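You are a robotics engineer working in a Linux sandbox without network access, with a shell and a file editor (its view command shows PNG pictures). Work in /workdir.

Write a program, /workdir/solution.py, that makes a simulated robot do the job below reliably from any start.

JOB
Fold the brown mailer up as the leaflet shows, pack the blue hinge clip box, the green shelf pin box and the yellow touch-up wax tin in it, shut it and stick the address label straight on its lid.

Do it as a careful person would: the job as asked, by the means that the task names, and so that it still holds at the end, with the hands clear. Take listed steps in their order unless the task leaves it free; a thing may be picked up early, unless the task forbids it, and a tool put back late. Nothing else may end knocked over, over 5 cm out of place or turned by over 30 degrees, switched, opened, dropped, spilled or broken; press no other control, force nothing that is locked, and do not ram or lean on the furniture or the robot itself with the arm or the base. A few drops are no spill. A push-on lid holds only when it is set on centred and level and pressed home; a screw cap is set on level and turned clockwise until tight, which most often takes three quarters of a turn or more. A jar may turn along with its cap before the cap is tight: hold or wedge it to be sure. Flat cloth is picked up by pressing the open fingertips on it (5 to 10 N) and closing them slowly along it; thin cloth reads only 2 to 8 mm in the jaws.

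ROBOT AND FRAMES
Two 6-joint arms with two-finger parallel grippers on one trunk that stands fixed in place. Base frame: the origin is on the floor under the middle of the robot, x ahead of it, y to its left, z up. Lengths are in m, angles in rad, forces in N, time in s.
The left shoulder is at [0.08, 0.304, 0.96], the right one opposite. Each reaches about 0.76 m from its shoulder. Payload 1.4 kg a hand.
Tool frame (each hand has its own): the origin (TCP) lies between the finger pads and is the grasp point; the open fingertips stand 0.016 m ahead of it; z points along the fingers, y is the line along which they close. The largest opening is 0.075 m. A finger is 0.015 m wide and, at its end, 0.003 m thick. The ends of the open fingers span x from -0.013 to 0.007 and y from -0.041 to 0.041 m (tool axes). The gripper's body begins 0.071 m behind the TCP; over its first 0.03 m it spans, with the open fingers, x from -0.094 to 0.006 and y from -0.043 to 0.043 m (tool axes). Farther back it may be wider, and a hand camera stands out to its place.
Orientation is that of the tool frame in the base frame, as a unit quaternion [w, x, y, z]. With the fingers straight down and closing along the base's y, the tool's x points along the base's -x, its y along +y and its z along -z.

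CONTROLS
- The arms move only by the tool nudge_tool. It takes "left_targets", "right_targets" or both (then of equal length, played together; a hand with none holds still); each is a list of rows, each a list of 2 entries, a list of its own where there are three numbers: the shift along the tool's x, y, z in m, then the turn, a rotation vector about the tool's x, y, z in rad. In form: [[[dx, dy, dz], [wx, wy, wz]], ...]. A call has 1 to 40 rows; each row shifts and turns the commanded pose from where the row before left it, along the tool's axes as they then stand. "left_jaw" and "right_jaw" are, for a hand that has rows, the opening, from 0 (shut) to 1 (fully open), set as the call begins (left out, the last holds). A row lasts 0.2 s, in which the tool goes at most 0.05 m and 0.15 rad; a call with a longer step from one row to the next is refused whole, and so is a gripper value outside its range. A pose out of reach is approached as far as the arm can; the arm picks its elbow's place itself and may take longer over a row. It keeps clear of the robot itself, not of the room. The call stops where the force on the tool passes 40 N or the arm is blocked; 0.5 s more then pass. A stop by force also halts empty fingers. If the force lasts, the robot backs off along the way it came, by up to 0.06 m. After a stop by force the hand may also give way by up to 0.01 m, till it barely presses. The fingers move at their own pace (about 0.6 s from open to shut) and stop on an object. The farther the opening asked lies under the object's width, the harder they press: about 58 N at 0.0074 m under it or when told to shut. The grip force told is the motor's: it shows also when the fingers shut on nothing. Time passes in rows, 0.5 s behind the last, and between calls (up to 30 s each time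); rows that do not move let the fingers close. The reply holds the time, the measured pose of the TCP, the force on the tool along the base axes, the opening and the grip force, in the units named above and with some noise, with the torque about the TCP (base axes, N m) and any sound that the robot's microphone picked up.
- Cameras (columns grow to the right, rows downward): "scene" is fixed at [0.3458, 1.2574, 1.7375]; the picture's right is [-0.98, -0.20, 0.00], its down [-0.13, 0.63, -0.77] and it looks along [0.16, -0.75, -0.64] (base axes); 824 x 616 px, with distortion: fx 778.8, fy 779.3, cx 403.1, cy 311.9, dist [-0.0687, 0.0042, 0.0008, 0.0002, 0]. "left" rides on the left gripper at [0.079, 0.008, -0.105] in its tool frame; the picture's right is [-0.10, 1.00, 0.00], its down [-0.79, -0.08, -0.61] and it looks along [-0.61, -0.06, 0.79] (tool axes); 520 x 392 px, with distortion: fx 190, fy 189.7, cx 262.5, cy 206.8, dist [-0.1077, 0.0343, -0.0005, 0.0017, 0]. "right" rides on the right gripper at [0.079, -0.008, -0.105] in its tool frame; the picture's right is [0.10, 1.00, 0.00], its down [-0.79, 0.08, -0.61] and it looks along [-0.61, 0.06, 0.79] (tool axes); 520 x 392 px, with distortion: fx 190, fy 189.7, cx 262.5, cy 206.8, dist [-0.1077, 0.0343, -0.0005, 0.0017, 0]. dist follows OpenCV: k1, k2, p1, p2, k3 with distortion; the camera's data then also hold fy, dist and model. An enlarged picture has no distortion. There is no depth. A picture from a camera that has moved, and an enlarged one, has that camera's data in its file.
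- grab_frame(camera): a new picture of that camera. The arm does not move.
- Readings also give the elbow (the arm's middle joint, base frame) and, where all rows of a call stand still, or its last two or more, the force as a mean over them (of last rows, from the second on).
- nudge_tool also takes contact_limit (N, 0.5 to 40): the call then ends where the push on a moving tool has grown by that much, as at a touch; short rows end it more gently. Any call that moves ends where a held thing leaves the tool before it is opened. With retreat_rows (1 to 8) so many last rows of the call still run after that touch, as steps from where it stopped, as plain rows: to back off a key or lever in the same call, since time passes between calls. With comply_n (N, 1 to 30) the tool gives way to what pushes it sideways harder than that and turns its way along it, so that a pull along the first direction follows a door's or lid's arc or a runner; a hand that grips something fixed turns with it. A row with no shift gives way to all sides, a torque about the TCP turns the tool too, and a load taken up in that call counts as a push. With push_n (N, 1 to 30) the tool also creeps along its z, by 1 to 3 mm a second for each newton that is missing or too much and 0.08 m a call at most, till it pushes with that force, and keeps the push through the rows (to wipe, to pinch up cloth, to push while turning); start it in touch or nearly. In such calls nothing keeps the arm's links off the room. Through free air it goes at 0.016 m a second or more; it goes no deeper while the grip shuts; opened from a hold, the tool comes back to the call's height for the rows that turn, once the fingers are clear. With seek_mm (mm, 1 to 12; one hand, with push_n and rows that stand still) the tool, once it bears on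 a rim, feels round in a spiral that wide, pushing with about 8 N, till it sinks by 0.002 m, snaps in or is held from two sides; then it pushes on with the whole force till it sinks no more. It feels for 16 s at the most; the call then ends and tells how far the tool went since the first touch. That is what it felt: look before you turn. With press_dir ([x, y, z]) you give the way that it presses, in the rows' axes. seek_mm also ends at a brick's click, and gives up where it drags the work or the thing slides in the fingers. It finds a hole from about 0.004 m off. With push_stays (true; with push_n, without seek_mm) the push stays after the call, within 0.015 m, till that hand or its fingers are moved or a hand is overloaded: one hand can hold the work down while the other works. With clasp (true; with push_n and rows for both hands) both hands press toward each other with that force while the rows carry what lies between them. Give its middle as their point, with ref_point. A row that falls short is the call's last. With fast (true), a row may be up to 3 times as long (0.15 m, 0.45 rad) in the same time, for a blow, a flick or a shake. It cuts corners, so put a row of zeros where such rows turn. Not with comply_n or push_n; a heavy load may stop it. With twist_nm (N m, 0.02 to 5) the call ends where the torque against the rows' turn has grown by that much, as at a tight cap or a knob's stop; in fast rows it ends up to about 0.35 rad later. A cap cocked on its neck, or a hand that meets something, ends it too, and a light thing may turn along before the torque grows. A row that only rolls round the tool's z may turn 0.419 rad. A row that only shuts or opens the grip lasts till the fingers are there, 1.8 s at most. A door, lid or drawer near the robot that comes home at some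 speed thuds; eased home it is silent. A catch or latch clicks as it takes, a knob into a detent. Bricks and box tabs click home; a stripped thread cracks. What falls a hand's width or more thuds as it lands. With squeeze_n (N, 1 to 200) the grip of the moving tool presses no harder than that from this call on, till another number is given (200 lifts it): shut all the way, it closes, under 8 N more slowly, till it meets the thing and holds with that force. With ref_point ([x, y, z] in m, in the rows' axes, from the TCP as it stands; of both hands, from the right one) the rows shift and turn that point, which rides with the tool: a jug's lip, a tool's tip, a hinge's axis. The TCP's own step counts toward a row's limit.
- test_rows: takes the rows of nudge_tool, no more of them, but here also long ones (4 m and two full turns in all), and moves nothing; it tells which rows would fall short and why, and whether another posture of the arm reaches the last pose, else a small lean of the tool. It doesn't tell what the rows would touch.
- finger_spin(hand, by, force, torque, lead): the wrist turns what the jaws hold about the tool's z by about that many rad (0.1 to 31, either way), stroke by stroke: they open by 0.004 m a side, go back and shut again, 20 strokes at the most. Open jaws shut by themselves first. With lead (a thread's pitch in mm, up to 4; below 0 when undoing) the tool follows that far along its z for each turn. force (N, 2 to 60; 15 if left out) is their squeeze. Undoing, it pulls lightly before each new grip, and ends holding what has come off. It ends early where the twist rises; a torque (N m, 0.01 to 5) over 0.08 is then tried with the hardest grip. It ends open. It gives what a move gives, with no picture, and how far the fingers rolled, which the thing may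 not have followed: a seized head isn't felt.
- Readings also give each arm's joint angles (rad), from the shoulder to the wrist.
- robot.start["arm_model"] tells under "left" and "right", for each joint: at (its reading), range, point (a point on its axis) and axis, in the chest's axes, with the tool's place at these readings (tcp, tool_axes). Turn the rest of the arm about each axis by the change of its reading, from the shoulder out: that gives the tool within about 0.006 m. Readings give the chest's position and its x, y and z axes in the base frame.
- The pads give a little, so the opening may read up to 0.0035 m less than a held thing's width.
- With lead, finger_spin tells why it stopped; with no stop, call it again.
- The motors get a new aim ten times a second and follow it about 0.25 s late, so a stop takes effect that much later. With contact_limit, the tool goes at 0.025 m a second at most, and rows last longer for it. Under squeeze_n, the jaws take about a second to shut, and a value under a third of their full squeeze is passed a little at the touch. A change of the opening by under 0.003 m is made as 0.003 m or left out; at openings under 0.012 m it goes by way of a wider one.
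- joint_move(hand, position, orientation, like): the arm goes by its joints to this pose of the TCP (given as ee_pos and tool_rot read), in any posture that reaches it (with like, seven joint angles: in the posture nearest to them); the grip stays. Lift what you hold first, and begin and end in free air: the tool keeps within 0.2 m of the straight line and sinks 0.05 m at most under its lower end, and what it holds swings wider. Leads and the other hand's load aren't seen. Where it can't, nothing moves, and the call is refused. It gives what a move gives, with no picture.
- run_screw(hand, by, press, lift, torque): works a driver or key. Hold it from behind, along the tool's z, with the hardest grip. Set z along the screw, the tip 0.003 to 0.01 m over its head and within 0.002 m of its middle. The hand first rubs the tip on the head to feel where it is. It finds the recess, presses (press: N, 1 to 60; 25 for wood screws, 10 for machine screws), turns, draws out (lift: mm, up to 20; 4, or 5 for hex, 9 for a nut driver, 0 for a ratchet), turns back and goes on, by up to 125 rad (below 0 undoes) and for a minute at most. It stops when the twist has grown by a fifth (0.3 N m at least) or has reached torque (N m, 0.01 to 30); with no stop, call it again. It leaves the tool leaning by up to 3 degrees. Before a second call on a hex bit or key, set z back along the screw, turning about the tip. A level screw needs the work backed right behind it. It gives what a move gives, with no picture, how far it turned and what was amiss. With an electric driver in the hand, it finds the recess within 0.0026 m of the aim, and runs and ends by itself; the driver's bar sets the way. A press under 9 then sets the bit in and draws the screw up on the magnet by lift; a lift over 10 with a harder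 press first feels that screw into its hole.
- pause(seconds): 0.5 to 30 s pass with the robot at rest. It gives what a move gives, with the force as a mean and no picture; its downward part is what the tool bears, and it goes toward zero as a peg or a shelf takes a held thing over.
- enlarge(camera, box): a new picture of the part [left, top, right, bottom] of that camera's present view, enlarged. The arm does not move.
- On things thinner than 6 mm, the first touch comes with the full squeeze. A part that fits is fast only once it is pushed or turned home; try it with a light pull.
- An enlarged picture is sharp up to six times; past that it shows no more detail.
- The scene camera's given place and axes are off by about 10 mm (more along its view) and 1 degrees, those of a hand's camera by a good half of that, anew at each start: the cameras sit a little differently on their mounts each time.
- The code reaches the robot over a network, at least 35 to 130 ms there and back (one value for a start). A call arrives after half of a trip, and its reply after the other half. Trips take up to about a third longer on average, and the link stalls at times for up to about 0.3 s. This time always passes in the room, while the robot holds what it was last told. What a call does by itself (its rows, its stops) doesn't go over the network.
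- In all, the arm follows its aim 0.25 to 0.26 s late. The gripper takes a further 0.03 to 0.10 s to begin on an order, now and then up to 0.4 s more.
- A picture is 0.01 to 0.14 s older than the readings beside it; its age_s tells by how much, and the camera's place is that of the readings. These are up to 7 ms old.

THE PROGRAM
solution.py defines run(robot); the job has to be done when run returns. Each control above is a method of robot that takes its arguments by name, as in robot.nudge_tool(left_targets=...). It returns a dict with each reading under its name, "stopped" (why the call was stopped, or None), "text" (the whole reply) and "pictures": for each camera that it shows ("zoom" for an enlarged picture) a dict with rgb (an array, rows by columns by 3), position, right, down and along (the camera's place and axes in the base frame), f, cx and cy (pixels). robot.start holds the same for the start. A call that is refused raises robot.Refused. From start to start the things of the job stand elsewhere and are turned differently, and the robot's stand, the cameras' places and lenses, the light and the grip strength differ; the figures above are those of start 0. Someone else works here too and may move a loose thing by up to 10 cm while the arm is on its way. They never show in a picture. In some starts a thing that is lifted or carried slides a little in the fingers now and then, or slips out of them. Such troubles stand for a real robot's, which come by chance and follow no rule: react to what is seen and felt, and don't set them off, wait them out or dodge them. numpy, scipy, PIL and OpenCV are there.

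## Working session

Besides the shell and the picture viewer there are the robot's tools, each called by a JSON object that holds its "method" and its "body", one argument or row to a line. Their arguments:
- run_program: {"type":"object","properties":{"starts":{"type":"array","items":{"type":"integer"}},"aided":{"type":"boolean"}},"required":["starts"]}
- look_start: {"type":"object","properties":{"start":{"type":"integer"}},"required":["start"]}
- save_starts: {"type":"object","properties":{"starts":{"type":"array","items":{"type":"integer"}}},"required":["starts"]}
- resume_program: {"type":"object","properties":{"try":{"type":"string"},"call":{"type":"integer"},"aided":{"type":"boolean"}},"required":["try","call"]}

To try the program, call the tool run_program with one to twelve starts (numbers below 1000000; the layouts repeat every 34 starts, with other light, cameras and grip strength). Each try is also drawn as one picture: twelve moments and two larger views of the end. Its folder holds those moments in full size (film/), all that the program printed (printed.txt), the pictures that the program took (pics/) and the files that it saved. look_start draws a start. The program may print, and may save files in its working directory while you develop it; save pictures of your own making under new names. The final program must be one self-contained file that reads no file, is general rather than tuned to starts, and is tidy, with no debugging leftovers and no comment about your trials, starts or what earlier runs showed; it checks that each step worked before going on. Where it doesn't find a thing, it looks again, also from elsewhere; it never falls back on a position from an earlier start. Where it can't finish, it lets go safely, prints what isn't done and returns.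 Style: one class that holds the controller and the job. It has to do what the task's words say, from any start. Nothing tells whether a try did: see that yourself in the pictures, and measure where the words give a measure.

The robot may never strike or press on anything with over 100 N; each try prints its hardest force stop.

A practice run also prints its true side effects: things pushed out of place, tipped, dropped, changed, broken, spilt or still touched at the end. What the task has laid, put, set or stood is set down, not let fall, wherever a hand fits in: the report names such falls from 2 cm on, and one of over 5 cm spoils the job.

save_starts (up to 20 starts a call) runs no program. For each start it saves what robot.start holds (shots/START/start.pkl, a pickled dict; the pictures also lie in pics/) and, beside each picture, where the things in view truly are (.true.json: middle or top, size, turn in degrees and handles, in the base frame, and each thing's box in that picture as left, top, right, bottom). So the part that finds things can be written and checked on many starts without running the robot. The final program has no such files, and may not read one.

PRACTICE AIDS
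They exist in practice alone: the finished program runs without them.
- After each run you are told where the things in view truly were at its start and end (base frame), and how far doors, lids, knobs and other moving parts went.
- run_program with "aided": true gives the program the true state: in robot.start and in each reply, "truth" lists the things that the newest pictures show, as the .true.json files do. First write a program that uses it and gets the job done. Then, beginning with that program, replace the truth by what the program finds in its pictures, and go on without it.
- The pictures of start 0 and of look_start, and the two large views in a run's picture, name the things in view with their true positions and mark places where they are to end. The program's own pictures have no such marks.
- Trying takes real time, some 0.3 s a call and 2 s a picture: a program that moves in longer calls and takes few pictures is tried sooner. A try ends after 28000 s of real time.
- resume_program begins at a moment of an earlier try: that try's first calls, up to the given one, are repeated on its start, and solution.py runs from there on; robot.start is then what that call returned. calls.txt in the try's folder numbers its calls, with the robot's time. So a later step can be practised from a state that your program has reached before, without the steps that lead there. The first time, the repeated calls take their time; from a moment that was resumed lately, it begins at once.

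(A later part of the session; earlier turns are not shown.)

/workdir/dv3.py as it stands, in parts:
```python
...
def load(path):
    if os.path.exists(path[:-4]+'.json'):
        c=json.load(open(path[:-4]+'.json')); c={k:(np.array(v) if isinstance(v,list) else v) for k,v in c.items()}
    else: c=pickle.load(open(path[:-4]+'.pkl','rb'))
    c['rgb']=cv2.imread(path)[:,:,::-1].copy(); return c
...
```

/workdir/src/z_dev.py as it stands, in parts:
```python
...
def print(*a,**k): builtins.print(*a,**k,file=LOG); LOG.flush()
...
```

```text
truly, parts that move: brown mailer left inner wall turns from 90 (shut) to 0 (open) degrees: 0 at the start, 0 to 105.4 on the way, 96.9 at the end; brown mailer tuck flap turns from 90 (shut) to 0 (open) degrees: -0 at the start, -0 to 131.6 on the way, 88.3 at the end; brown mailer left wall top turns from 90 (shut) to 0 (open) degrees: 0 at the start, -2.1 to 94.7 on the way, 82.3 at the end; brown mailer left outer wall turns from 90 (shut) to 0 (open) degrees: -0 at the start, -0 to 90.4 on the way, 89.6 at the end; brown mailer lid turns from 90 (shut) to 0 (open) degrees: -0 at the start, -10.2 to 91.4 on the way, 91.3 at the end; brown mailer left lid wing turns from 90 (shut) to 0 (open) degrees: 0 at the start, -67 to 163.1 on the way, 92.6 at the end; brown mailer left back ear turns from 90 (shut) to 0 (open) degrees: 0 at the start, -27.9 to 158.4 on the way, 89.5 at the end; brown mailer left front ear turns from 90 (shut) to 0 (open) degrees: -0 at the start, -37.3 to 160.8 on the way, 89.5 at the end
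ok 621

start 7: the program ran to its end; ended at 1463 s after 809 calls; force stops 0; side effects: none; picture: runs/083_start7/film.png
truly, at the start (base frame, m): brown mailer middle [0.38, 0.152, 0.741], turned -106.0 degrees; blue hinge clip box middle [0.466, 0.436, 0.749], turned 83.0 degrees; brown mailer inside top [0.384, 0.151, 0.743], turned -106.0 degrees; green shelf pin box middle [0.556, 0.32, 0.748], turned -125.0 degrees; yellow touch-up wax tin middle [0.434, 0.551, 0.748], turned 126.0 degrees; address label middle [0.401, -0.24, 0.815], turned -56.0 degrees; brown mailer right inner wall middle [0.325, -0.033, 0.741], turned to 0.0 degrees (shut 90.0, open 0.0); brown mailer right wall top middle [0.335, -0.002, 0.741], turned to 0.0 degrees (shut 90.0, open 0.0); brown mailer right front ear middle [0.266, 0.061, 0.741], turned to -0.0 degrees (shut 90.0, open 0.0); brown mailer right outer wall middle [0.344, 0.029, 0.741], turned to -0.0 degrees (shut 90.0, open 0.0); brown mailer right back ear middle [0.427, 0.014, 0.741], turned to 0.0 degrees (shut 90.0, open 0.0); brown mailer front wall middle [0.299, 0.176, 0.741], turned to 0.0 degrees (shut 90.0, open 0.0); label feeder middle [0.437, -0.216, 0.777], turned -56.0 degrees; brown mailer back wall middle [0.462, 0.128, 0.741], turned to -0.0 degrees (shut 90.0, open 0.0); brown mailer right lid wing middle [0.511, 0.0, 0.741], turned to 0.0 degrees (shut 90.0, open 0.0); brown mailer lid middle [0.542, 0.104, 0.741], turned to -0.0 degrees (shut 90.0, open 0.0)
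truly, at the end (base frame, m): blue hinge clip box middle [0.473, 0.0, 0.752], turned 26.0 degrees; yellow touch-up wax tin middle [0.409, 0.063, 0.751], turned 122.0 degrees; address label middle [0.468, 0.04, 0.806], turned -64.0 degrees; label feeder middle [0.437, -0.216, 0.777], turned -56.0 degrees; brown mailer right wall top middle [0.489, -0.035, 0.801], turned to 85.4 degrees (shut 90.0, open 0.0); brown mailer left wall top middle [0.405, 0.136, 0.801], turned to 81.6 degrees (shut 90.0, open 0.0); brown mailer right lid wing middle [0.483, -0.027, 0.785], turned to 92.8 degrees (shut 90.0, open 0.0); brown mailer left lid wing middle [0.406, 0.128, 0.785], turned to 88.8 degrees (shut 90.0, open 0.0); brown mailer right outer wall middle [0.49, -0.038, 0.771], turned to 89.5 degrees (shut 90.0, open 0.0); brown mailer left outer wall middle [0.403, 0.139, 0.771], turned to 89.6 degrees (shut 90.0, open 0.0); brown mailer lid middle [0.447, 0.051, 0.806], turned to 82.6 degrees (shut 90.0, open 0.0); brown mailer tuck flap middle [0.399, 0.027, 0.786], turned to 96.3 degrees (shut 90.0, open 0.0); brown mailer front wall middle [0.397, 0.026, 0.771], turned to 89.6 degrees (shut 90.0, open 0.0); brown mailer back wall middle [0.496, 0.075, 0.771], turned to 91.3 degrees (shut 90.0, open 0.0)
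truly, parts that move: brown mailer right inner wall turns from 90 (shut) to 0 (open) degrees: 0 at the start, -2.7 to 111.1 on the way, 93.9 at the end; brown mailer right wall top turns from 90 (shut) to 0 (open) degrees: 0 at the start, -1 to 87 on the way, 85.4 at the end; brown mailer right front ear turns from 90 (shut) to 0 (open) degrees: -0 at the start, -32.9 to 161.8 on the way, 89.5 at the end; brown mailer right outer wall turns from 90 (shut) to 0 (open) degrees: -0 at the start, -0 to 91.7 on the way, 89.5 at the end; brown mailer right back ear turns from 90 (shut) to 0 (open) degrees: 0 at the start, -13.5 to 152 on the way, 89.5 at the end; brown mailer front wall turns from 90 (shut) to 0 (open) degrees: 0 at the start, 0 to 148 on the way, 89.6 at the end; brown mailer back wall turns from 90 (shut) to 0 (open) degrees: -0 at the start, -0 to 146.9 on the way, 91.3 at the end; brown mailer right lid wing turns from 90 (shut) to 0 (open) degrees: 0 at the start, 0 to 158.7 on the way, 92.8 at the end
FAIL 809 Unfinished('the label does not lie straight on the lid')

start 20: the program ran to its end; ended at 814 s after 447 calls; force stops 0; side effects: none; picture: runs/083_start20/film.png
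truly, at the start (base frame, m): brown mailer middle [0.338, 0.079, 0.741], turned -58.0 degrees; blue hinge clip box middle [0.392, 0.402, 0.749], turned -162.0 degrees; brown mailer inside top [0.342, 0.081, 0.743], turned -58.0 degrees; green shelf pin box middle [0.237, 0.407, 0.748], turned 133.0 degrees; yellow touch-up wax tin middle [0.532, 0.401, 0.748], turned 16.0 degrees; address label middle [0.481, -0.259, 0.815], turned -71.0 degrees; brown mailer front wall middle [0.267, 0.034, 0.741], turned to 0.0 degrees (shut 90.0, open 0.0); brown mailer right front ear middle [0.331, -0.067, 0.741], turned to -0.0 degrees (shut 90.0, open 0.0); brown mailer right outer wall middle [0.407, -0.029, 0.741], turned to -0.0 degrees (shut 90.0, open 0.0); brown mailer left inner wall middle [0.235, 0.242, 0.741], turned to 0.0 degrees (shut 90.0, open 0.0); brown mailer right wall top middle [0.424, -0.057, 0.741], turned to 0.0 degrees (shut 90.0, open 0.0); brown mailer left wall top middle [0.252, 0.215, 0.741], turned to 0.0 degrees (shut 90.0, open 0.0); brown mailer left outer wall middle [0.27, 0.187, 0.741], turned to -0.0 degrees (shut 90.0, open 0.0); brown mailer left front ear middle [0.204, 0.135, 0.741], turned to -0.0 degrees (shut 90.0, open 0.0); brown mailer right inner wall middle [0.442, -0.084, 0.741], turned to 0.0 degrees (shut 90.0, open 0.0); brown mailer left back ear middle [0.345, 0.224, 0.741], turned to 0.0 degrees (shut 90.0, open 0.0)
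truly, at the end (base frame, m): brown mailer middle [0.455, 0.014, 0.741], turned -87.0 degrees; blue hinge clip box middle [0.457, -0.017, 0.752], turned -178.0 degrees; brown mailer inside top [0.459, 0.015, 0.743], turned -87.0 degrees; green shelf pin box middle [0.237, 0.407, 0.748], turned 133.0 degrees; yellow touch-up wax tin middle [0.527, 0.427, 0.748], turned 19.0 degrees; address label middle [0.481, -0.259, 0.815], turned -71.0 degrees; brown mailer right lid wing middle [0.518, -0.091, 0.855], turned to 1.3 degrees (shut 90.0, open 0.0); brown mailer right wall top middle [0.46, -0.081, 0.801], turned to 78.9 degrees (shut 90.0, open 0.0); label feeder middle [0.522, -0.245, 0.777], turned -71.0 degrees; brown mailer right outer wall middle [0.461, -0.084, 0.771], turned to 89.6 degrees (shut 90.0, open 0.0); brown mailer right inner wall middle [0.46, -0.077, 0.773], turned to 100.3 degrees (shut 90.0, open 0.0); brown mailer tuck flap middle [0.513, 0.018, 0.934], turned to 0.0 degrees (shut 90.0, open 0.0); brown mailer lid middle [0.512, 0.018, 0.854], turned to -0.3 degrees (shut 90.0, open 0.0); brown mailer front wall middle [0.399, 0.011, 0.771], turned to 89.3 degrees (shut 90.0, open 0.0); brown mailer back wall middle [0.511, 0.018, 0.771], turned to 89.3 degrees (shut 90.0, open 0.0); brown mailer left wall top middle [0.449, 0.109, 0.801], turned to 80.8 degrees (shut 90.0, open 0.0)
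truly, parts that move: brown mailer front wall turns from 90 (shut) to 0 (open) degrees: 0 at the start, 0 to 144 on the way, 89.3 at the end; brown mailer right front ear turns from 90 (shut) to 0 (open) degrees: -0 at the start, -21.5 to 154.2 on the way, 89.5 at the end; brown mailer right outer wall turns from 90 (shut) to 0 (open) degrees: -0 at the start, -0 to 92 on the way, 89.6 at the end; brown mailer left inner wall turns from 90 (shut) to 0 (open) degrees: 0 at the start, 0 to 105.9 on the way, 98.4 at the end; brown mailer right wall top turns from 90 (shut) to 0 (open) degrees: 0 at the start, 0 to 80.2 on the way, 78.9 at the end; brown mailer left wall top turns from 90 (shut) to 0 (open) degrees: 0 at the start, 0 to 90.6 on the way, 80.8 at the end; brown mailer left outer wall turns from 90 (shut) to 0 (open) degrees: -0 at the start, -0 to 90.4 on the way, 89.6 at the end; brown mailer left front ear turns from 90 (shut) to 0 (open) degrees: -0 at the start, -22.3 to 157.8 on the way, 89.5 at the end
FAIL 447 Unfinished('the green shelf pin box is out of reach')

start 27: the program ran to its end; ended at 1240 s after 713 calls; force stops 0; side effects: none; picture: runs/083_start27/film.png
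truly, at the start (base frame, m): brown mailer middle [0.376, -0.008, 0.741], turned -115.0 degrees; blue hinge clip box middle [0.255, 0.378, 0.749], turned -150.0 degrees; brown mailer inside top [0.38, -0.01, 0.743], turned -115.0 degrees; green shelf pin box middle [0.409, 0.402, 0.748], turned 162.0 degrees; yellow touch-up wax tin middle [0.297, 0.261, 0.748], turned -42.0 degrees; address label middle [0.412, -0.392, 0.815], turned -55.0 degrees; brown mailer right front ear middle [0.25, -0.081, 0.741], turned to -0.0 degrees (shut 90.0, open 0.0); brown mailer left front ear middle [0.351, 0.136, 0.741], turned to -0.0 degrees (shut 90.0, open 0.0); brown mailer right outer wall middle [0.323, -0.124, 0.741], turned to -0.0 degrees (shut 90.0, open 0.0); brown mailer front wall middle [0.3, 0.028, 0.741], turned to 0.0 degrees (shut 90.0, open 0.0); brown mailer right wall top middle [0.309, -0.154, 0.741], turned to 0.0 degrees (shut 90.0, open 0.0); brown mailer right inner wall middle [0.295, -0.183, 0.741], turned to 0.0 degrees (shut 90.0, open 0.0); brown mailer left inner wall middle [0.457, 0.167, 0.741], turned to 0.0 degrees (shut 90.0, open 0.0); brown mailer left wall top middle [0.444, 0.138, 0.741], turned to 0.0 degrees (shut 90.0, open 0.0); brown mailer left outer wall middle [0.43, 0.108, 0.741], turned to -0.0 degrees (shut 90.0, open 0.0); brown mailer right back ear middle [0.402, -0.151, 0.741], turned to 0.0 degrees (shut 90.0, open 0.0)
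truly, at the end (base frame, m): address label middle [0.462, -0.023, 0.8], turned -66.0 degrees; brown mailer right wall top middle [0.49, -0.094, 0.801], turned to 79.2 degrees (shut 90.0, open 0.0); brown mailer left wall top middle [0.413, 0.08, 0.801], turned to 82.1 degrees (shut 90.0, open 0.0); brown mailer right outer wall middle [0.491, -0.097, 0.771], turned to 89.6 degrees (shut 90.0, open 0.0); brown mailer right inner wall middle [0.488, -0.091, 0.773], turned to 100.0 degrees (shut 90.0, open 0.0); brown mailer left outer wall middle [0.412, 0.083, 0.771], turned to 89.6 degrees (shut 90.0, open 0.0); brown mailer left inner wall middle [0.415, 0.076, 0.772], turned to 97.1 degrees (shut 90.0, open 0.0); brown mailer left lid wing middle [0.418, 0.071, 0.777], turned to 94.0 degrees (shut 90.0, open 0.0); label feeder middle [0.447, -0.367, 0.777], turned -55.0 degrees; brown mailer lid middle [0.452, -0.007, 0.798], turned to 91.3 degrees (shut 90.0, open 0.0); brown mailer front wall middle [0.4, -0.03, 0.771], turned to 89.3 degrees (shut 90.0, open 0.0); leaflet middle [0.642, 0.34, 0.873], turned -81.0 degrees
truly, parts that move: brown mailer right front ear turns from 90 (shut) to 0 (open) degrees: -0 at the start, -27.9 to 168.1 on the way, 89.5 at the end; brown mailer left front ear turns from 90 (shut) to 0 (open) degrees: -0 at the start, -28.3 to 172 on the way, 89.5 at the end; brown mailer right outer wall turns from 90 (shut) to 0 (open) degrees: -0 at the start, -0 to 90.8 on the way, 89.6 at the end; brown mailer front wall turns from 90 (shut) to 0 (open) degrees: 0 at the start, 0 to 146.9 on the way, 89.3 at the end; brown mailer right wall top turns from 90 (shut) to 0 (open) degrees: 0 at the start, 0 to 89.1 on the way, 79.2 at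 the end; brown mailer right inner wall turns from 90 (shut) to 0 (open) degrees: 0 at the start, -0.1 to 110.9 on the way, 100 at the end; brown mailer left inner wall turns from 90 (shut) to 0 (open) degrees: 0 at the start, 0 to 110.3 on the way, 97.1 at the end; brown mailer left wall top turns from 90 (shut) to 0 (open) degrees: 0 at the start, 0 to 94.1 on the way, 82.1 at the end
ok 713

start 0: the program ran to its end; ended at 478 s after 239 calls; force stops 0; side effects: sp box is still touched; picture: runs/083_start0/film.png
truly, at the start (base frame, m): brown mailer middle [0.454, 0.119, 0.741], turned -80.0 degrees; blue hinge clip box middle [0.438, 0.566, 0.749], turned -50.0 degrees; brown mailer inside top [0.458, 0.12, 0.743], turned -80.0 degrees; green shelf pin box middle [0.557, 0.534, 0.748], turned -115.0 degrees; yellow touch-up wax tin middle [0.669, 0.442, 0.748], turned 1.0 degrees; address label middle [0.419, -0.206, 0.815], turned -62.0 degrees; brown mailer right front ear middle [0.393, -0.013, 0.741], turned to -0.0 degrees (shut 90.0, open 0.0); brown mailer front wall middle [0.371, 0.104, 0.741], turned to 0.0 degrees (shut 90.0, open 0.0); brown mailer left front ear middle [0.35, 0.222, 0.741], turned to -0.0 degrees (shut 90.0, open 0.0); brown mailer left inner wall middle [0.419, 0.309, 0.741], turned to 0.0 degrees (shut 90.0, open 0.0); brown mailer left wall top middle [0.425, 0.278, 0.741], turned to 0.0 degrees (shut 90.0, open 0.0); brown mailer right outer wall middle [0.477, -0.006, 0.741], turned to -0.0 degrees (shut 90.0, open 0.0); brown mailer left outer wall middle [0.431, 0.245, 0.741], turned to -0.0 degrees (shut 90.0, open 0.0); brown mailer right wall top middle [0.483, -0.039, 0.741], turned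 to 0.0 degrees (shut 90.0, open 0.0); brown mailer right inner wall middle [0.489, -0.071, 0.741], turned to 0.0 degrees (shut 90.0, open 0.0); label feeder middle [0.457, -0.186, 0.777], turned -62.0 degrees
truly, at the end (base frame, m): brown mailer middle [0.434, 0.127, 0.741], turned -83.0 degrees; blue hinge clip box middle [0.438, 0.566, 0.749], turned -50.0 degrees; brown mailer inside top [0.438, 0.127, 0.743], turned -83.0 degrees; green shelf pin box middle [0.557, 0.534, 0.748], turned -115.0 degrees; yellow touch-up wax tin middle [0.669, 0.442, 0.748], turned 1.0 degrees; address label middle [0.419, -0.206, 0.815], turned -62.0 degrees; brown mailer front wall middle [0.35, 0.116, 0.742], turned to 0.1 degrees (shut 90.0, open 0.0); brown mailer left front ear middle [0.336, 0.235, 0.742], turned to 0.1 degrees (shut 90.0, open 0.0); brown mailer back wall middle [0.518, 0.137, 0.741], turned to -0.0 degrees (shut 90.0, open 0.0); brown mailer right front ear middle [0.366, -0.002, 0.742], turned to 0.1 degrees (shut 90.0, open 0.0); brown mailer left outer wall middle [0.418, 0.254, 0.742], turned to 0.1 degrees (shut 90.0, open 0.0); brown mailer right outer wall middle [0.45, 0.0, 0.742], turned to 0.0 degrees (shut 90.0, open 0.0); brown mailer left wall top middle [0.414, 0.286, 0.742], turned to 0.0 degrees (shut 90.0, open 0.0); brown mailer left back ear middle [0.502, 0.253, 0.753], turned to 28.8 degrees (shut 90.0, open 0.0); brown mailer right wall top middle [0.454, -0.033, 0.742], turned to 0.0 degrees (shut 90.0, open 0.0); brown mailer right back ear middle [0.532, 0.019, 0.742], turned to 0.1 degrees (shut 90.0, open 0.0)
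truly, parts that move: brown mailer right front ear turns from 90 (shut) to 0 (open) degrees: -0 at the start, -0 to 0.1 on the way, 0.1 at the end; brown mailer front wall turns from 90 (shut) to 0 (open) degrees: 0 at the start, 0 to 0.1 on the way, 0.1 at the end; brown mailer left front ear turns from 90 (shut) to 0 (open) degrees: -0 at the start, -0 to 0.1 on the way, 0.1 at the end; brown mailer left inner wall turns from 90 (shut) to 0 (open) degrees: 0 at the start, 0 to 0 on the way, -0 at the end; brown mailer left wall top turns from 90 (shut) to 0 (open) degrees: 0 at the start, 0 to 0 on the way, 0 at the end; brown mailer right outer wall turns from 90 (shut) to 0 (open) degrees: -0 at the start, -0 to 0.1 on the way, 0 at the end; brown mailer left outer wall turns from 90 (shut) to 0 (open) degrees: -0 at the start, -0 to 0.2 on the way, 0.1 at the end; brown mailer right wall top turns from 90 (shut) to 0 (open) degrees: 0 at the start, 0 to 0.1 on the way, 0 at the end
FAIL 239 Unfinished('the back wall does not stand')

start 12: the program ran to its end; ended at 668 s after 360 calls; force stops 1, the hardest at 40 N; side effects: sp box is still touched; picture: runs/083_start12/film.png
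truly, at the start (base frame, m): brown mailer middle [0.423, 0.019, 0.741], turned -101.0 degrees; blue hinge clip box middle [0.485, 0.284, 0.749], turned 0.0 degrees; brown mailer inside top [0.427, 0.019, 0.743], turned -101.0 degrees; green shelf pin box middle [0.593, 0.292, 0.748], turned -86.0 degrees; yellow touch-up wax tin middle [0.307, 0.27, 0.748], turned 59.0 degrees; address label middle [0.356, -0.33, 0.815], turned -72.0 degrees; brown mailer right front ear middle [0.319, -0.083, 0.741], turned to -0.0 degrees (shut 90.0, open 0.0); brown mailer left front ear middle [0.363, 0.152, 0.741], turned to -0.0 degrees (shut 90.0, open 0.0); brown mailer front wall middle [0.34, 0.035, 0.741], turned to 0.0 degrees (shut 90.0, open 0.0); brown mailer right outer wall middle [0.4, -0.106, 0.741], turned to -0.0 degrees (shut 90.0, open 0.0); brown mailer right wall top middle [0.394, -0.139, 0.741], turned to 0.0 degrees (shut 90.0, open 0.0); brown mailer left inner wall middle [0.459, 0.209, 0.741], turned to 0.0 degrees (shut 90.0, open 0.0); brown mailer left wall top middle [0.453, 0.178, 0.741], turned to 0.0 degrees (shut 90.0, open 0.0); brown mailer right inner wall middle [0.388, -0.17, 0.741], turned to 0.0 degrees (shut 90.0, open 0.0); brown mailer left outer wall middle [0.447, 0.145, 0.741], turned to -0.0 degrees (shut 90.0, open 0.0); brown mailer right back ear middle [0.484, -0.113, 0.741], turned to 0.0 degrees (shut 90.0, open 0.0)
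truly, at the end (base frame, m): brown mailer middle [0.436, -0.015, 0.741], turned -98.0 degrees; brown mailer inside top [0.44, -0.016, 0.743], turned -98.0 degrees; green shelf pin box middle [0.584, 0.366, 0.748], turned -82.0 degrees; address label middle [0.356, -0.33, 0.815], turned -72.0 degrees; brown mailer front wall middle [0.38, -0.007, 0.771], turned to 88.3 degrees (shut 90.0, open 0.0); brown mailer right outer wall middle [0.417, -0.142, 0.742], turned to 0.0 degrees (shut 90.0, open 0.0); brown mailer back wall middle [0.497, -0.024, 0.771], turned to 78.4 degrees (shut 90.0, open 0.0); brown mailer right front ear middle [0.356, -0.123, 0.769], turned to -15.8 degrees (shut 90.0, open 0.0); brown mailer right back ear middle [0.484, -0.142, 0.768], turned to -14.0 degrees (shut 90.0, open 0.0); brown mailer right wall top middle [0.412, -0.174, 0.742], turned to 0.1 degrees (shut 90.0, open 0.0); brown mailer lid middle [0.513, -0.027, 0.852], turned to -0.3 degrees (shut 90.0, open 0.0); brown mailer right lid wing middle [0.497, -0.134, 0.853], turned to 0.0 degrees (shut 90.0, open 0.0); brown mailer right inner wall middle [0.407, -0.206, 0.742], turned to -0.0 degrees (shut 90.0, open 0.0); brown mailer left front ear middle [0.4, 0.111, 0.77], turned to 4.6 degrees (shut 90.0, open 0.0); brown mailer left back ear middle [0.487, 0.075, 0.774], turned to 84.8 degrees (shut 90.0, open 0.0); brown mailer left outer wall middle [0.455, 0.111, 0.742], turned to 0.0 degrees (shut 90.0, open 0.0)
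truly, parts that move: brown mailer right front ear turns from 90 (shut) to 0 (open) degrees: -0 at the start, -32.2 to 1.5 on the way, -15.8 at the end; brown mailer left front ear turns from 90 (shut) to 0 (open) degrees: -0 at the start, -32.6 to 45.4 on the way, 4.6 at the end; brown mailer front wall turns from 90 (shut) to 0 (open) degrees: 0 at the start, 0 to 147.8 on the way, 88.3 at the end; brown mailer right outer wall turns from 90 (shut) to 0 (open) degrees: -0 at the start, -0 to 0.8 on the way, 0 at the end; brown mailer right wall top turns from 90 (shut) to 0 (open) degrees: 0 at the start, 0 to 0.1 on the way, 0.1 at the end; brown mailer left inner wall turns from 90 (shut) to 0 (open) degrees: 0 at the start, 0 to 0 on the way, -0 at the end; brown mailer left wall top turns from 90 (shut) to 0 (open) degrees: 0 at the start, 0 to 0.2 on the way, 0.2 at the end; brown mailer right inner wall turns from 90 (shut) to 0 (open) degrees: 0 at the start, 0 to 0 on the way, -0 at the end
FAIL 360 Unfinished('the left front ear does not stay in')

start 33: the program ran to its end; ended at 532 s after 278 calls; force stops 0; side effects: sp box is still touched; picture: runs/083_start33/film.png
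truly, at the start (base frame, m): brown mailer middle [0.408, 0.162, 0.741], turned -57.0 degrees; blue hinge clip box middle [0.425, 0.444, 0.749], turned -67.0 degrees; brown mailer inside top [0.412, 0.164, 0.743], turned -57.0 degrees; green shelf pin box middle [0.371, 0.539, 0.748], turned -11.0 degrees; yellow touch-up wax tin middle [0.525, 0.496, 0.748], turned 133.0 degrees; address label middle [0.473, -0.174, 0.815], turned -63.0 degrees; brown mailer front wall middle [0.337, 0.116, 0.741], turned to 0.0 degrees (shut 90.0, open 0.0); brown mailer right front ear middle [0.403, 0.016, 0.741], turned to -0.0 degrees (shut 90.0, open 0.0); brown mailer left front ear middle [0.273, 0.217, 0.741], turned to -0.0 degrees (shut 90.0, open 0.0); brown mailer right outer wall middle [0.478, 0.055, 0.741], turned to -0.0 degrees (shut 90.0, open 0.0); brown mailer right wall top middle [0.496, 0.027, 0.741], turned to 0.0 degrees (shut 90.0, open 0.0); brown mailer right inner wall middle [0.514, 0.0, 0.741], turned to 0.0 degrees (shut 90.0, open 0.0); brown mailer left outer wall middle [0.339, 0.269, 0.741], turned to -0.0 degrees (shut 90.0, open 0.0); brown mailer left wall top middle [0.321, 0.297, 0.741], turned to 0.0 degrees (shut 90.0, open 0.0); brown mailer back wall middle [0.48, 0.208, 0.741], turned to -0.0 degrees (shut 90.0, open 0.0); label feeder middle [0.512, -0.154, 0.777], turned -63.0 degrees
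truly, at the end (base frame, m): brown mailer middle [0.434, 0.143, 0.741], turned -82.0 degrees; blue hinge clip box middle [0.458, 0.59, 0.749], turned 37.0 degrees; brown mailer inside top [0.438, 0.143, 0.743], turned -82.0 degrees; green shelf pin box middle [0.371, 0.539, 0.748], turned -11.0 degrees; yellow touch-up wax tin middle [0.518, 0.515, 0.748], turned 135.0 degrees; address label middle [0.473, -0.174, 0.815], turned -63.0 degrees; brown mailer front wall middle [0.35, 0.131, 0.742], turned to 0.1 degrees (shut 90.0, open 0.0); brown mailer left front ear middle [0.335, 0.25, 0.742], turned to 0.1 degrees (shut 90.0, open 0.0); brown mailer back wall middle [0.518, 0.154, 0.741], turned to -0.0 degrees (shut 90.0, open 0.0); brown mailer right front ear middle [0.367, 0.013, 0.742], turned to 0.1 degrees (shut 90.0, open 0.0); brown mailer left outer wall middle [0.417, 0.269, 0.742], turned to 0.1 degrees (shut 90.0, open 0.0); brown mailer right outer wall middle [0.451, 0.016, 0.742], turned to 0.0 degrees (shut 90.0, open 0.0); brown mailer left wall top middle [0.413, 0.302, 0.742], turned to 0.0 degrees (shut 90.0, open 0.0); brown mailer right wall top middle [0.455, -0.017, 0.742], turned to 0.0 degrees (shut 90.0, open 0.0); brown mailer left back ear middle [0.502, 0.269, 0.753], turned to 28.7 degrees (shut 90.0, open 0.0); brown mailer right back ear middle [0.533, 0.035, 0.742], turned to 0.1 degrees (shut 90.0, open 0.0)
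truly, parts that move: brown mailer front wall turns from 90 (shut) to 0 (open) degrees: 0 at the start, 0 to 0.1 on the way, 0.1 at the end; brown mailer right front ear turns from 90 (shut) to 0 (open) degrees: -0 at the start, -0 to 0.1 on the way, 0.1 at the end; brown mailer left front ear turns from 90 (shut) to 0 (open) degrees: -0 at the start, -0 to 0.1 on the way, 0.1 at the end; brown mailer right outer wall turns from 90 (shut) to 0 (open) degrees: -0 at the start, -0 to 0.1 on the way, 0 at the end; brown mailer right wall top turns from 90 (shut) to 0 (open) degrees: 0 at the start, 0 to 0 on the way, 0 at the end; brown mailer right inner wall turns from 90 (shut) to 0 (open) degrees: 0 at the start, 0 to 0 on the way, -0 at the end; brown mailer left outer wall turns from 90 (shut) to 0 (open) degrees: -0 at the start, -0 to 0.1 on the way, 0.1 at the end; brown mailer left wall top turns from 90 (shut) to 0 (open) degrees: 0 at the start, 0 to 0 on the way, 0 at the end
FAIL 278 Unfinished('the back wall does not stand')

start 5: the program ran to its end; ended at 871 s after 467 calls; force stops 1, the hardest at 62 N; side effects: sp box is still touched; sp box front is still touched; picture: runs/083_start5/film.png
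truly, at the start (base frame, m): brown mailer middle [0.487, -0.029, 0.741], turned -89.0 degrees; blue hinge clip box middle [0.533, 0.279, 0.749], turned 75.0 degrees; brown mailer inside top [0.491, -0.029, 0.743], turned -89.0 degrees; green shelf pin box middle [0.56, 0.418, 0.748], turned 2.0 degrees; yellow touch-up wax tin middle [0.678, 0.25, 0.748], turned -14.0 degrees; address label middle [0.65, -0.299, 0.815], turned -87.0 degrees; brown mailer right inner wall middle [0.49, -0.222, 0.741], turned to 0.0 degrees (shut 90.0, open 0.0); brown mailer right front ear middle [0.405, -0.15, 0.741], turned to -0.0 degrees (shut 90.0, open 0.0); brown mailer right wall top middle [0.49, -0.19, 0.741], turned to 0.0 degrees (shut 90.0, open 0.0); brown mailer right outer wall middle [0.489, -0.157, 0.741], turned to -0.0 degrees (shut 90.0, open 0.0)
truly, at the end (base frame, m): brown mailer middle [0.45, 0.047, 0.741], turned -89.0 degrees; blue hinge clip box middle [0.451, 0.368, 0.749], turned 10.0 degrees; brown mailer inside top [0.454, 0.047, 0.743], turned -89.0 degrees; green shelf pin box middle [0.56, 0.418, 0.748], turned 2.0 degrees; yellow touch-up wax tin middle [0.678, 0.25, 0.748], turned -14.0 degrees; address label middle [0.65, -0.299, 0.815], turned -87.0 degrees; brown mailer front wall middle [0.39, 0.046, 0.77], turned to 82.2 degrees (shut 90.0, open 0.0); brown mailer left front ear middle [0.412, 0.142, 0.773], turned to 87.5 degrees (shut 90.0, open 0.0); brown mailer back wall middle [0.509, 0.049, 0.771], turned to 82.6 degrees (shut 90.0, open 0.0); brown mailer left back ear middle [0.482, 0.142, 0.773], turned to 91.1 degrees (shut 90.0, open 0.0); brown mailer left outer wall middle [0.447, 0.175, 0.742], turned to 0.2 degrees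 (shut 90.0, open 0.0); brown mailer right front ear middle [0.417, -0.05, 0.773], turned to 86.2 degrees (shut 90.0, open 0.0); brown mailer right lid wing middle [0.52, -0.06, 0.855], turned to 10.1 degrees (shut 90.0, open 0.0); brown mailer right inner wall middle [0.452, -0.061, 0.801], turned to 70.2 degrees (shut 90.0, open 0.0); brown mailer right wall top middle [0.453, -0.089, 0.79], turned to 44.9 degrees (shut 90.0, open 0.0); brown mailer right back ear middle [0.487, -0.048, 0.773], turned to 88.1 degrees (shut 90.0, open 0.0)
truly, parts that move: brown mailer right inner wall turns from 90 (shut) to 0 (open) degrees: 0 at the start, -0.1 to 121.5 on the way, 70.2 at the end; brown mailer right front ear turns from 90 (shut) to 0 (open) degrees: -0 at the start, -27.9 to 168.9 on the way, 86.2 at the end; brown mailer right wall top turns from 90 (shut) to 0 (open) degrees: 0 at the start, 0 to 87 on the way, 44.9 at the end; brown mailer right outer wall turns from 90 (shut) to 0 (open) degrees: -0 at the start, -0 to 104.7 on the way, 49.8 at the end; brown mailer left inner wall turns from 90 (shut) to 0 (open) degrees: 0 at the start, -0.1 to 0 on the way, -0.1 at the end; brown mailer left wall top turns from 90 (shut) to 0 (open) degrees: 0 at the start, -0.2 to 0.4 on the way, -0.2 at the end; brown mailer left outer wall turns from 90 (shut) to 0 (open) degrees: -0 at the start, -0 to 0.3 on the way, 0.2 at the end; brown mailer left front ear turns from 90 (shut) to 0 (open) degrees: -0 at the start, -27.9 to 172 on the way, 87.5 at the end
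FAIL 467 Unfinished('the right side wall is not locked')
```

```bash
cd /workdir; F(){ sed 's/the commanded pose is now the measured one//' | cut -c1-150; }; echo "## 0"; sed -n '/== dragged/,$p' runs/083_start0/log.txt | F | head -24; echo "## 33"; sed -n '/== dragged/,$p' runs/083_start33/log.txt | F | head -16
```

```text
## 0
== dragged call 42 t=56
 48 rim [50.2  0.9] l tip[-127 80 5] err[2 -0 1] F[6 0 -1] f20  dbox[-2 8 1]
 49 lifted [37.6 35.1] l tip[-114 80 39] err[-4 -0 -3] F[3 -0 0] f20 lbe=41 dbox[-2 8 1]
 50 left l tip[-137 78 45] err[-2 -2 -2] F[0 0 1] f20 lbe=16 dbox[-2 8 1]
 53 track 0.60 n287 bw:-0 lbe:8 |  dbox[-4 10 1]
 57 rim [48.9  1.3] l tip[-125 82 6] err[3 2 1] F[6 -0 -2] f19 lbe=13 dbox[-4 10 1]
 58 lifted [28.6 32.3] l tip[-105 82 37] err[4 2 -5] F[2 -0 1] f18 lbe=54 dbox[-4 10 1]
 59 left l tip[-135 77 43] err[-1 -3 -3] F[-0 0 3] f19 lbe=25 dbox[-4 10 1]
 62 track 0.59 n290 bw:-0 lbe:20 |  dbox[-5 10 2]
 76 dwelt l tip[-122 59 25] err[0 -2 -1] F[0 0 -0] f17 lbe=24 dbox[-0 12 -0]
 81 track 0.58 n278 bw:-0 lbe:20 |  dbox[-5 10 1]
 90 dwelt l tip[-124 56 24] err[-2 -5 -2] F[1 1 -1] f18 lbe=38 dbox[-3 11 0]
   IK 93 left [0.007 0.032] [-0.22 1.06 1.00 1.54 0.69 -1.66]
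 95 track 0.58 n282 bw:-0 lbe:27 | lbe=30 dbox[-5 9 2]
104 dwelt l tip[-124 52 23] err[-2 -9 -3] F[0 1 0] f17 lbe=38 dbox[-5 9 2]
   IK 107 left [0.007 0.029] [-0.20 1.21 0.88 1.54 0.70 -1.69]
109 track 0.58 n285 bw:0 lbe:28 | lbe=30 dbox[-6 8 2]
118 dwelt l tip[-124 52 23] err[-2 -9 -3] F[0 1 -0] f17 lbe=38 dbox[-5 8 2]
   IK 121 left [0.033 0.150] [-0.19 1.30 0.69 1.54 0.71 -1.72]
123 track 0.58 n286 bw:0 lbe:26 | lbe=29 dbox[-7 9 1]
129 track 0.62 n638  |  dbox[-5 8 1]
133 dragged l tip[-98 9 4] err[-1 -1 1] F[-1 -4 -9] f11  dbox[-2 8 -3]
133 dragged r tip[98 -9 3] err[-3 8 -0] F[-2 3 -11] f11  dbox[-2 8 -3]
136 track 0.61 n739  |  dbox[-1 8 1]
## 33
== dragged call 79 t=109
 85 rim [50.   1.3] l tip[-127 77 6] err[2 -3 1] F[5 0 -1] f18  dbox[2 12 -1]
 86 lifted [36.8 36. ] l tip[-113 78 40] err[-3 -2 -2] F[3 0 -1] f18 lbe=41 dbox[2 12 -1]
 87 left l tip[-135 80 46] err[-0 0 -1] F[-0 -0 1] f18 lbe=16 dbox[2 12 -1]
 90 track 0.63 n275 bw:-0 lbe:8 |  dbox[-0 14 -0]
 94 rim [48.3  1.6] l tip[-125 78 6] err[4 -2 1] F[5 0 -1] f18 lbe=14 dbox[-0 14 -0]
 95 lifted [25.9 34.1] l tip[-102 78 39] err[6 -2 -3] F[1 0 1] f18 lbe=58 dbox[-0 14 -0]
 96 left l tip[-133 79 43] err[2 -1 -3] F[-1 -0 2] f18 lbe=27 dbox[-0 14 -0]
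 99 track 0.62 n279 bw:-0 lbe:22 |  dbox[-0 14 -0]
113 dwelt l tip[-121 58 25] err[1 -3 -0] F[-0 1 -0] f19  dbox[-0 15 -0]
118 track 0.63 n263 bw:-0 lbe:20 | lbe=23 dbox[-1 14 0]
127 dwelt l tip[-133 72 27] err[-11 11 1] F[3 -1 -2] f18  dbox[3 13 -2]
132 track 0.63 n256 bw:-0 lbe:17 |  dbox[-1 14 1]
   !! 137 stopped in row 5 (left hand): the held thing left the tool; 
142 dwelt l tip[-125 56 22] err[-3 -5 -3] F[1 1 0] f17 lbe=32 dbox[4 13 -1]
148 track 0.62 n269 bw:-0 lbe:29 |  dbox[-3 13 0]
```

```bash
cd /workdir && F(){ sed 's/the commanded pose is now the measured one//' | cut -c1-150; }; for s in 10 27 7 2 9 12 20 5; do echo "## $s"; sed -n '/== dragged/,/== walls/p' runs/083_start$s/log.txt | grep "dwelt\|track.*:\|IK\|!!" | sed 's/dbox.*//' | F | head -7; done; python3 - <<'E'
import pickle,numpy as np
for s in (0,33,10):
    d=pickle.load(open(f'/workdir/runs/083_start{s}/ck_dragged.pkl','rb')); print(s,d['box'][:2,3],np.degrees(np.arctan2(d['box'][1,0],d['box'][0,0])))
E
```

```text
## 10
117 track 0.64 n273 bw:-1 lbe:12 |  
131 dwelt l tip[-122 65 25] err[-0 4 -1] F[0 -1 -3] f16 bw=100 lbe=-15 lw=-67 lid=14 
136 track 0.63 n240 bw:52 lbe:-10 | bw=53 lbe=2 lw=-38 
144 dwelt l tip[-70 23 31] err[0 5 -1] F[1 -10 -10] f17 bw=146 lbe=-27 lid=-9 
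148 track 0.67 n271 bw:84 lbe:-7 | bw=86 lbe=-7 lw=-32 lid=-0 
156 dwelt l tip[-71 21 31] err[-1 4 -1] F[1 -10 -11] f16 bw=147 lbe=-28 lid=-10 
160 track 0.67 n270 bw:85 lbe:-8 | bw=87 lbe=-8 lw=-32 lid=-0 
## 27
 96 track 0.63 n273 bw:-0 lbe:9 |  
105 track 0.62 n273 bw:-0 lbe:20 |  
119 dwelt l tip[-124 69 26] err[-2 8 0] F[2 -1 -6] f17 bw=100 lbe=-14 lw=-61 lid=14 row=2 
124 track 0.59 n236 bw:52 lbe:-1 | bw=53 lbe=3 lw=-34 
132 dwelt l tip[-69 21 32] err[1 4 -0] F[1 -10 -10] f17 bw=147 lbe=-28 lid=-10 
136 track 0.64 n273 bw:85 lbe:-3 | bw=87 lbe=-4 lw=-30 lid=-1 row=-0 
144 dwelt l tip[-70 22 31] err[-0 4 -0] F[0 -10 -10] f17 bw=147 lbe=-30 lid=-10 
## 7
111 track 0.61 n277 bw:-1 lbe:1 |  
120 track 0.60 n274 bw:-1 lbe:16 |  
134 dwelt l tip[-120 68 30] err[2 7 4] F[3 0 -7] f17 bw=98 lbe=-14 lw=-55 
139 track 0.59 n267 bw:49 lbe:0 | bw=52 lbe=3 lw=-29 
147 dwelt l tip[-69 17 30] err[1 -0 -2] F[0 -9 -12] f18 bw=147 lbe=-29 lid=-10 
151 track 0.62 n293 bw:85 lbe:-4 | bw=87 lbe=-5 lw=-26 lid=-1 
159 dwelt l tip[-70 19 29] err[-0 1 -3] F[-0 -9 -13] f17 bw=147 lbe=-28 lid=-9 
## 2
162 track 0.61 n279 bw:-1 lbe:15 |  
176 dwelt l tip[-121 64 25] err[1 3 -1] F[-0 -1 -1] f17 bw=98 lbe=-16 lw=-61 
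181 track 0.59 n256 bw:52 lbe:-1 | bw=52 lbe=2 lw=-32 
189 dwelt l tip[-69 19 29] err[1 2 -3] F[-2 -9 -9] f17 bw=146 lbe=-28 lid=-8 
193 track 0.63 n281 bw:86 lbe:-8 | bw=86 lbe=-8 lw=-27 lid=-1 rbe=-13 
216 track 0.57 n255 fw:2 lfe:18 |  
230 dwelt l tip[-123 -65 18] err[-1 -8 -8] F[-3 -1 6] f20 fw=98 lfe=-10 
## 9
155 track 0.60 n282 bw:-0 lbe:11 |  
169 dwelt l tip[-123 66 24] err[-1 5 -2] F[0 -1 -2] f18 bw=100 lbe=-15 lw=-67 lid=14 
174 track 0.58 n265 bw:51 lbe:-0 | bw=52 lbe=3 lw=-38 
182 dwelt l tip[-70 20 31] err[0 2 -1] F[1 -10 -10] f17 bw=147 lbe=-28 lid=-10 
186 track 0.62 n292 bw:85 lbe:-5 | bw=86 lbe=-7 lw=-32 lid=-0 rbe=-13 
194 dwelt l tip[-70 21 31] err[0 3 -1] F[1 -10 -10] f18 bw=147 lbe=-28 lid=-10 
198 track 0.62 n291 bw:85 lbe:-6 | bw=87 lbe=-8 lw=-33 lid=-0 
## 12
120 track 0.56 n280 bw:-1 lbe:13 |  
134 dwelt l tip[-122 65 24] err[-0 4 -2] F[0 -1 -1] f17 bw=98 lbe=-15 lw=-58 
139 track 0.54 n279 bw:50 lbe:1 | bw=52 lbe=2 lw=-30 
147 dwelt l tip[-70 16 29] err[-0 -1 -2] F[-1 -9 -10] f16 bw=147 lbe=-29 lid=-10 
151 track 0.59 n302 bw:85 lbe:-9 | bw=87 lbe=-8 lw=-26 lid=-1 
159 dwelt l tip[-71 17 29] err[-1 -1 -2] F[-1 -9 -11] f17 bw=147 lbe=-30 lid=-10 
163 track 0.59 n299 bw:86 lbe:-9 | bw=87 lbe=-9 lid=-1 
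## 20
106 track 0.63 n274 bw:-1 lbe:3 |  
115 track 0.63 n276 bw:-1 lbe:22 |  
129 dwelt l tip[-122 69 27] err[0 8 2] F[2 -0 -5] f16 bw=100 lbe=-14 lw=-63 lid=13 
134 track 0.62 n243 bw:52 lbe:5 | bw=53 lbe=3 lw=-35 
142 dwelt l tip[-68 19 30] err[2 2 -1] F[0 -9 -11] f18 bw=147 lbe=-28 lid=-10 
146 track 0.65 n286 bw:85 lbe:-2 | bw=87 lbe=-3 lw=-31 lid=-0 
154 dwelt l tip[-69 20 30] err[1 3 -1] F[1 -9 -13] f17 bw=147 lbe=-29 lid=-10 
## 5
 66 track 0.64 n269 bw:-1 lbe:8 |  
 75 track 0.64 n275 bw:-1 lbe:22 |  
 89 dwelt l tip[-122 60 24] err[0 -1 -2] F[-0 -0 1] f19  
 94 track 0.62 n242 bw:-0 lbe:12 | lbe=20 
103 dwelt l tip[-123 63 22] err[-1 2 -4] F[-0 -1 -1] f18 bw=99 lbe=-16 lw=-61 
   IK 106 left [0.007 0.065] [0.12 1.45 0.35 1.54 0.62 -1.37]
108 track 0.60 n252 bw:50 lbe:2 | bw=52 lbe=3 lw=-31 
0 [0.41349577 0.12038578] -80.03051771767066
33 [0.41789912 0.14070179] -77.49345552924599
10 [0.42157845 0.0588541 ] -79.70689304399066
```

```bash
cd /workdir && python3 dry2.py back,.415,.13,-78 back,.415,.05,-84 | cut -c1-200; sed -n 60,80p runs/083_start0/calls.txt | cut -c1-140
```

```text
back,.415,.13,-78
   raise_wall: lcam-bench=9 lpalm-lw=-1
   push_back_wall: llim3=1 lpalm-lw=-1
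   overbend<push_back_wall: lpalm-lw=-1
back,.415,.05,-84
   lift_rim: Lfin/Rpalm=23
   raise_wall: lcam-bench=9 lpalm-lw=-1
   push_back_wall: lpalm-lw=-1
   overbend<push_back_wall: lpalm-lw=-1
60 82.9 s nudge_tool
61 84.5 s nudge_tool
62 84.7 s grab_frame
63 87.4 s nudge_tool
64 88.4 s nudge_tool
65 90.5 s nudge_tool
66 93.3 s nudge_tool
67 95.5 s nudge_tool
68 97.4 s nudge_tool
69 98.7 s nudge_tool
70 100.1 s nudge_tool
71 103.1 s nudge_tool
72 105.3 s nudge_tool
73 107.2 s nudge_tool
74 108.6 s nudge_tool
75 110.0 s nudge_tool
76 119.6 s pause
77 121.5 s nudge_tool
78 123.8 s nudge_tool
79 127.0 s nudge_tool
80 128.4 s nudge_tool
```

```bash
cd /workdir && F(){ sed 's/the commanded pose is now the measured one//' | cut -c1-150; }; echo "## 12"; sed -n '/== walls/,/Traceback/p' runs/083_start12/log.txt | grep -v "track [0-9.]* n[0-9]*  |" | F | head -40; for s in 2 9 10 7 20 27 5; do echo "## $s"; sed -n '/== walls/,/== ears/p' runs/083_start$s/log.txt | grep "deep\|!!" | sed 's/ f[0-9]* / /' | F; done
```

```text
## 12
== walls call 220 t=395
230 deep l tip[-79 50 27] err[0 1 1] F[-2 0 2] f21 bw=79 lbe=126 lw=-28 dbox[2 3 -1]
231 shut 0.0083 l tip[-78 51 26] err[2 -2 0] F[1 0 0] f20 bw=86 lbe=168 dbox[2 3 -1]
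234 track 0.62 n233 lbe:83 bw:84 | lbe=85 dbox[-0 8 0]
239 deep l tip[-78 -52 23] err[2 -3 -3] F[2 4 2] f20 bw=84 fw=93 lfe=10 dbox[15 26 -11]
240 shut 0.0084 l tip[-75 -55 28] err[5 -3 2] F[-2 -0 2] f20 fw=88 lfe=4 dbox[15 26 -11]
243 track 0.64 n211 lfe:5 fw:87 |  dbox[0 8 0]
255 slid r tip[47 -57 35] err[2 1 -1] F[-0 -0 0] f2 bw=82 fw=88 dbox[3 7 -2] tilt1
269 deep l tip[-80 -57 23] err[-0 -8 -3] F[4 6 0] f18 fw=96 lfe=11 dbox[14 20 -10]
270 shut 0.0 l tip[-75 -55 28] err[4 -2 2] F[-2 -0 2] f18 fw=88 lfe=4 dbox[14 21 -10]
273 track 0.59 n220 lfe:5 fw:86 |  dbox[1 8 -0]
284 slid r tip[48 -58 35] err[3 0 -1] F[-0 -0 0] f6 bw=80 fw=89 dbox[5 6 -2]
298 deep l tip[-82 -59 22] err[-2 -10 -4] F[6 7 -1] f16 fw=96 lfe=13 dbox[12 21 -8]
299 shut 0.0 l tip[-75 -55 29] err[4 -2 3] F[-1 -0 2] f18 fw=88 lfe=5 dbox[12 21 -8]
302 track 0.57 n216 lfe:9 fw:86 |  dbox[1 9 1]
313 slid r tip[49 -59 35] err[4 -0 -1] F[-0 -0 1] f2 fw=90 dbox[5 6 -2]
327 deep l tip[-82 -60 22] err[-2 -11 -4] F[6 7 -2] f16 fw=96 lfe=15 dbox[12 20 -8]
328 shut 0.0 l tip[-75 -56 29] err[5 -2 3] F[-1 -0 2] f18 fw=88 lfe=5 dbox[12 20 -8]
331 track 0.56 n218 lfe:5 fw:87 |  dbox[0 10 0]
342 slid r tip[48 -59 35] err[3 -0 -1] F[-0 0 0] f6 bw=78 fw=89 dbox[3 5 -1] tilt1
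356 deep l tip[-79 -55 23] err[1 -5 -3] F[2 5 1] f16 fw=96 lfe=11 dbox[13 22 -10]
357 shut 0.0 l tip[-75 -55 29] err[5 -2 3] F[-2 -0 2] f18 fw=88 lfe=5 dbox[13 22 -10]
360 track 0.58 n223 lfe:6 fw:88 |  dbox[-1 10 1]
Traceback (most recent call last):
## 2
259 deep l tip[-78 50 26] err[2 0 -0] F[-0 0 0] bw=78 lbe=125 lw=-29 dbox[2 -2 -2]
268 deep l tip[-79 -48 28] err[1 0 2] F[-1 -1 0] fw=80 lfe=128 dbox[0 4 0]
298 deep r tip[79 52 26] err[-1 1 -0] F[1 0 1] bw=80 rbe=123 dbox[1 2 0]
307 deep r tip[81 53 25] err[1 3 -1] F[2 -0 1] bw=82 rbe=124 dbox[3 2 -0]
316 deep r tip[80 -48 26] err[0 1 -0] F[2 -0 1] fw=80 rfe=129 dbox[3 2 -0]
## 9
251 deep l tip[-80 50 27] err[-1 0 1] F[-1 1 1] bw=80 lbe=121 dbox[-9 -5 2]
260 deep l tip[-77 49 26] err[3 -2 -0] F[-2 0 1] bw=83 lbe=126 lw=-37 dbox[-10 -2 3]
266 deep l tip[-77 -47 26] err[3 1 0] F[1 -1 2] fw=80 lfe=131 dbox[-11 -1 3]
295 deep r tip[75 49 27] err[-5 -1 1] F[0 -0 0] bw=80 rbe=124 dbox[-10 -5 2]
304 deep r tip[79 -52 26] err[-0 0 0] F[1 -1 1] fw=78 rfe=137 dbox[-8 -2 1]
## 10
212 deep l tip[-79 49 26] err[0 -1 0] F[-3 -0 2] bw=80 lbe=121 lw=-34 dbox[-6 -6 1]
220 deep l tip[-79 -46 26] err[1 2 0] F[-3 -1 3] fw=81 lfe=125 dbox[-8 -4 2]
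249 deep r tip[79 51 26] err[-1 1 -0] F[2 -0 2] bw=80 rbe=120 dbox[-6 -7 1]
258 deep r tip[81 -53 24] err[1 -1 -2] F[3 -1 2] fw=80 rfe=130 dbox[-4 -7 0]
## 7
227 deep l tip[-78 48 27] err[2 -1 1] F[-1 1 0] bw=78 lbe=126 dbox[-2 13 0]
236 deep l tip[-77 50 27] err[3 -1 1] F[-0 0 -1] bw=82 lbe=129 lw=-26 dbox[-4 17 1]
245 deep l tip[-78 -48 27] err[1 -1 1] F[-2 -1 1] fw=80 lfe=129 dbox[-3 18 1]
274 deep r tip[80 51 26] err[1 1 -0] F[1 -0 1] bw=81 rbe=119 dbox[-3 13 1]
283 deep r tip[77 -49 27] err[-2 2 1] F[2 -1 1] fw=80 rfe=131 dbox[-1 12 1]
## 20
228 deep l tip[-79 50 28] err[1 -0 2] F[-2 -0 1] lbe=119 dbox[-3 16 1]
236 deep l tip[-78 -48 27] err[2 1 1] F[-2 -1 2] fw=79 lfe=127 dbox[-6 18 2]
265 deep r tip[80 53 27] err[0 3 1] F[1 0 1] bw=78 rbe=124 dbox[-3 14 1]
274 deep r tip[77 50 27] err[-3 0 1] F[1 0 0] bw=81 rbe=128 dbox[-3 14 1]
283 deep r tip[78 -51 24] err[-1 -2 -2] F[1 -1 1] fw=80 rfe=130 dbox[-3 14 0]
## 27
220 deep l tip[-77 49 26] err[3 -1 -0] F[-2 -1 1] bw=81 lbe=122 lw=-33 dbox[-9 4 2]
229 deep l tip[-77 49 25] err[3 -2 -1] F[-2 -0 1] bw=84 lbe=127 dbox[-12 6 3]
238 deep l tip[-78 -50 24] err[1 -2 -2] F[1 4 2] bw=84 fw=95 lfe=10 dbox[-0 22 -7]
251 deep l tip[-77 -48 26] err[2 1 0] F[-2 -1 2] fw=80 lfe=125 dbox[-10 1 3]
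279 deep r tip[78 51 27] err[-2 1 1] F[1 0 1] bw=80 rbe=126 dbox[-11 -2 2]
288 deep r tip[80 51 25] err[1 1 -1] F[1 0 0] bw=82 rbe=124 dbox[-10 1 1]
297 deep r tip[80 -49 26] err[0 1 0] F[2 -1 1] fw=80 rfe=129 dbox[-10 1 1]
## 5
186 deep l tip[-79 48 26] err[0 -1 -0] F[-2 -0 2] bw=81 lbe=120 dbox[-1 7 0]
195 deep l tip[-77 47 24] err[3 -2 -2] F[-2 1 2] bw=83 lbe=126 lw=-29 dbox[-3 9 1]
204 deep l tip[-80 -47 27] err[0 2 1] F[-3 -2 2] fw=80 lfe=128 dbox[-4 10 1]
233 deep r tip[80 49 26] err[1 -1 -0] F[1 0 0] bw=81 rbe=123 dbox[-1 6 0]
242 deep r tip[78 51 27] err[-1 -0 1] F[2 -0 1] bw=81 rbe=125 dbox[0 13 -1]
251 deep r tip[80 -48 27] err[0 2 1] F[2 -1 1] fw=79 rfe=132 dbox[1 14 -2]
```

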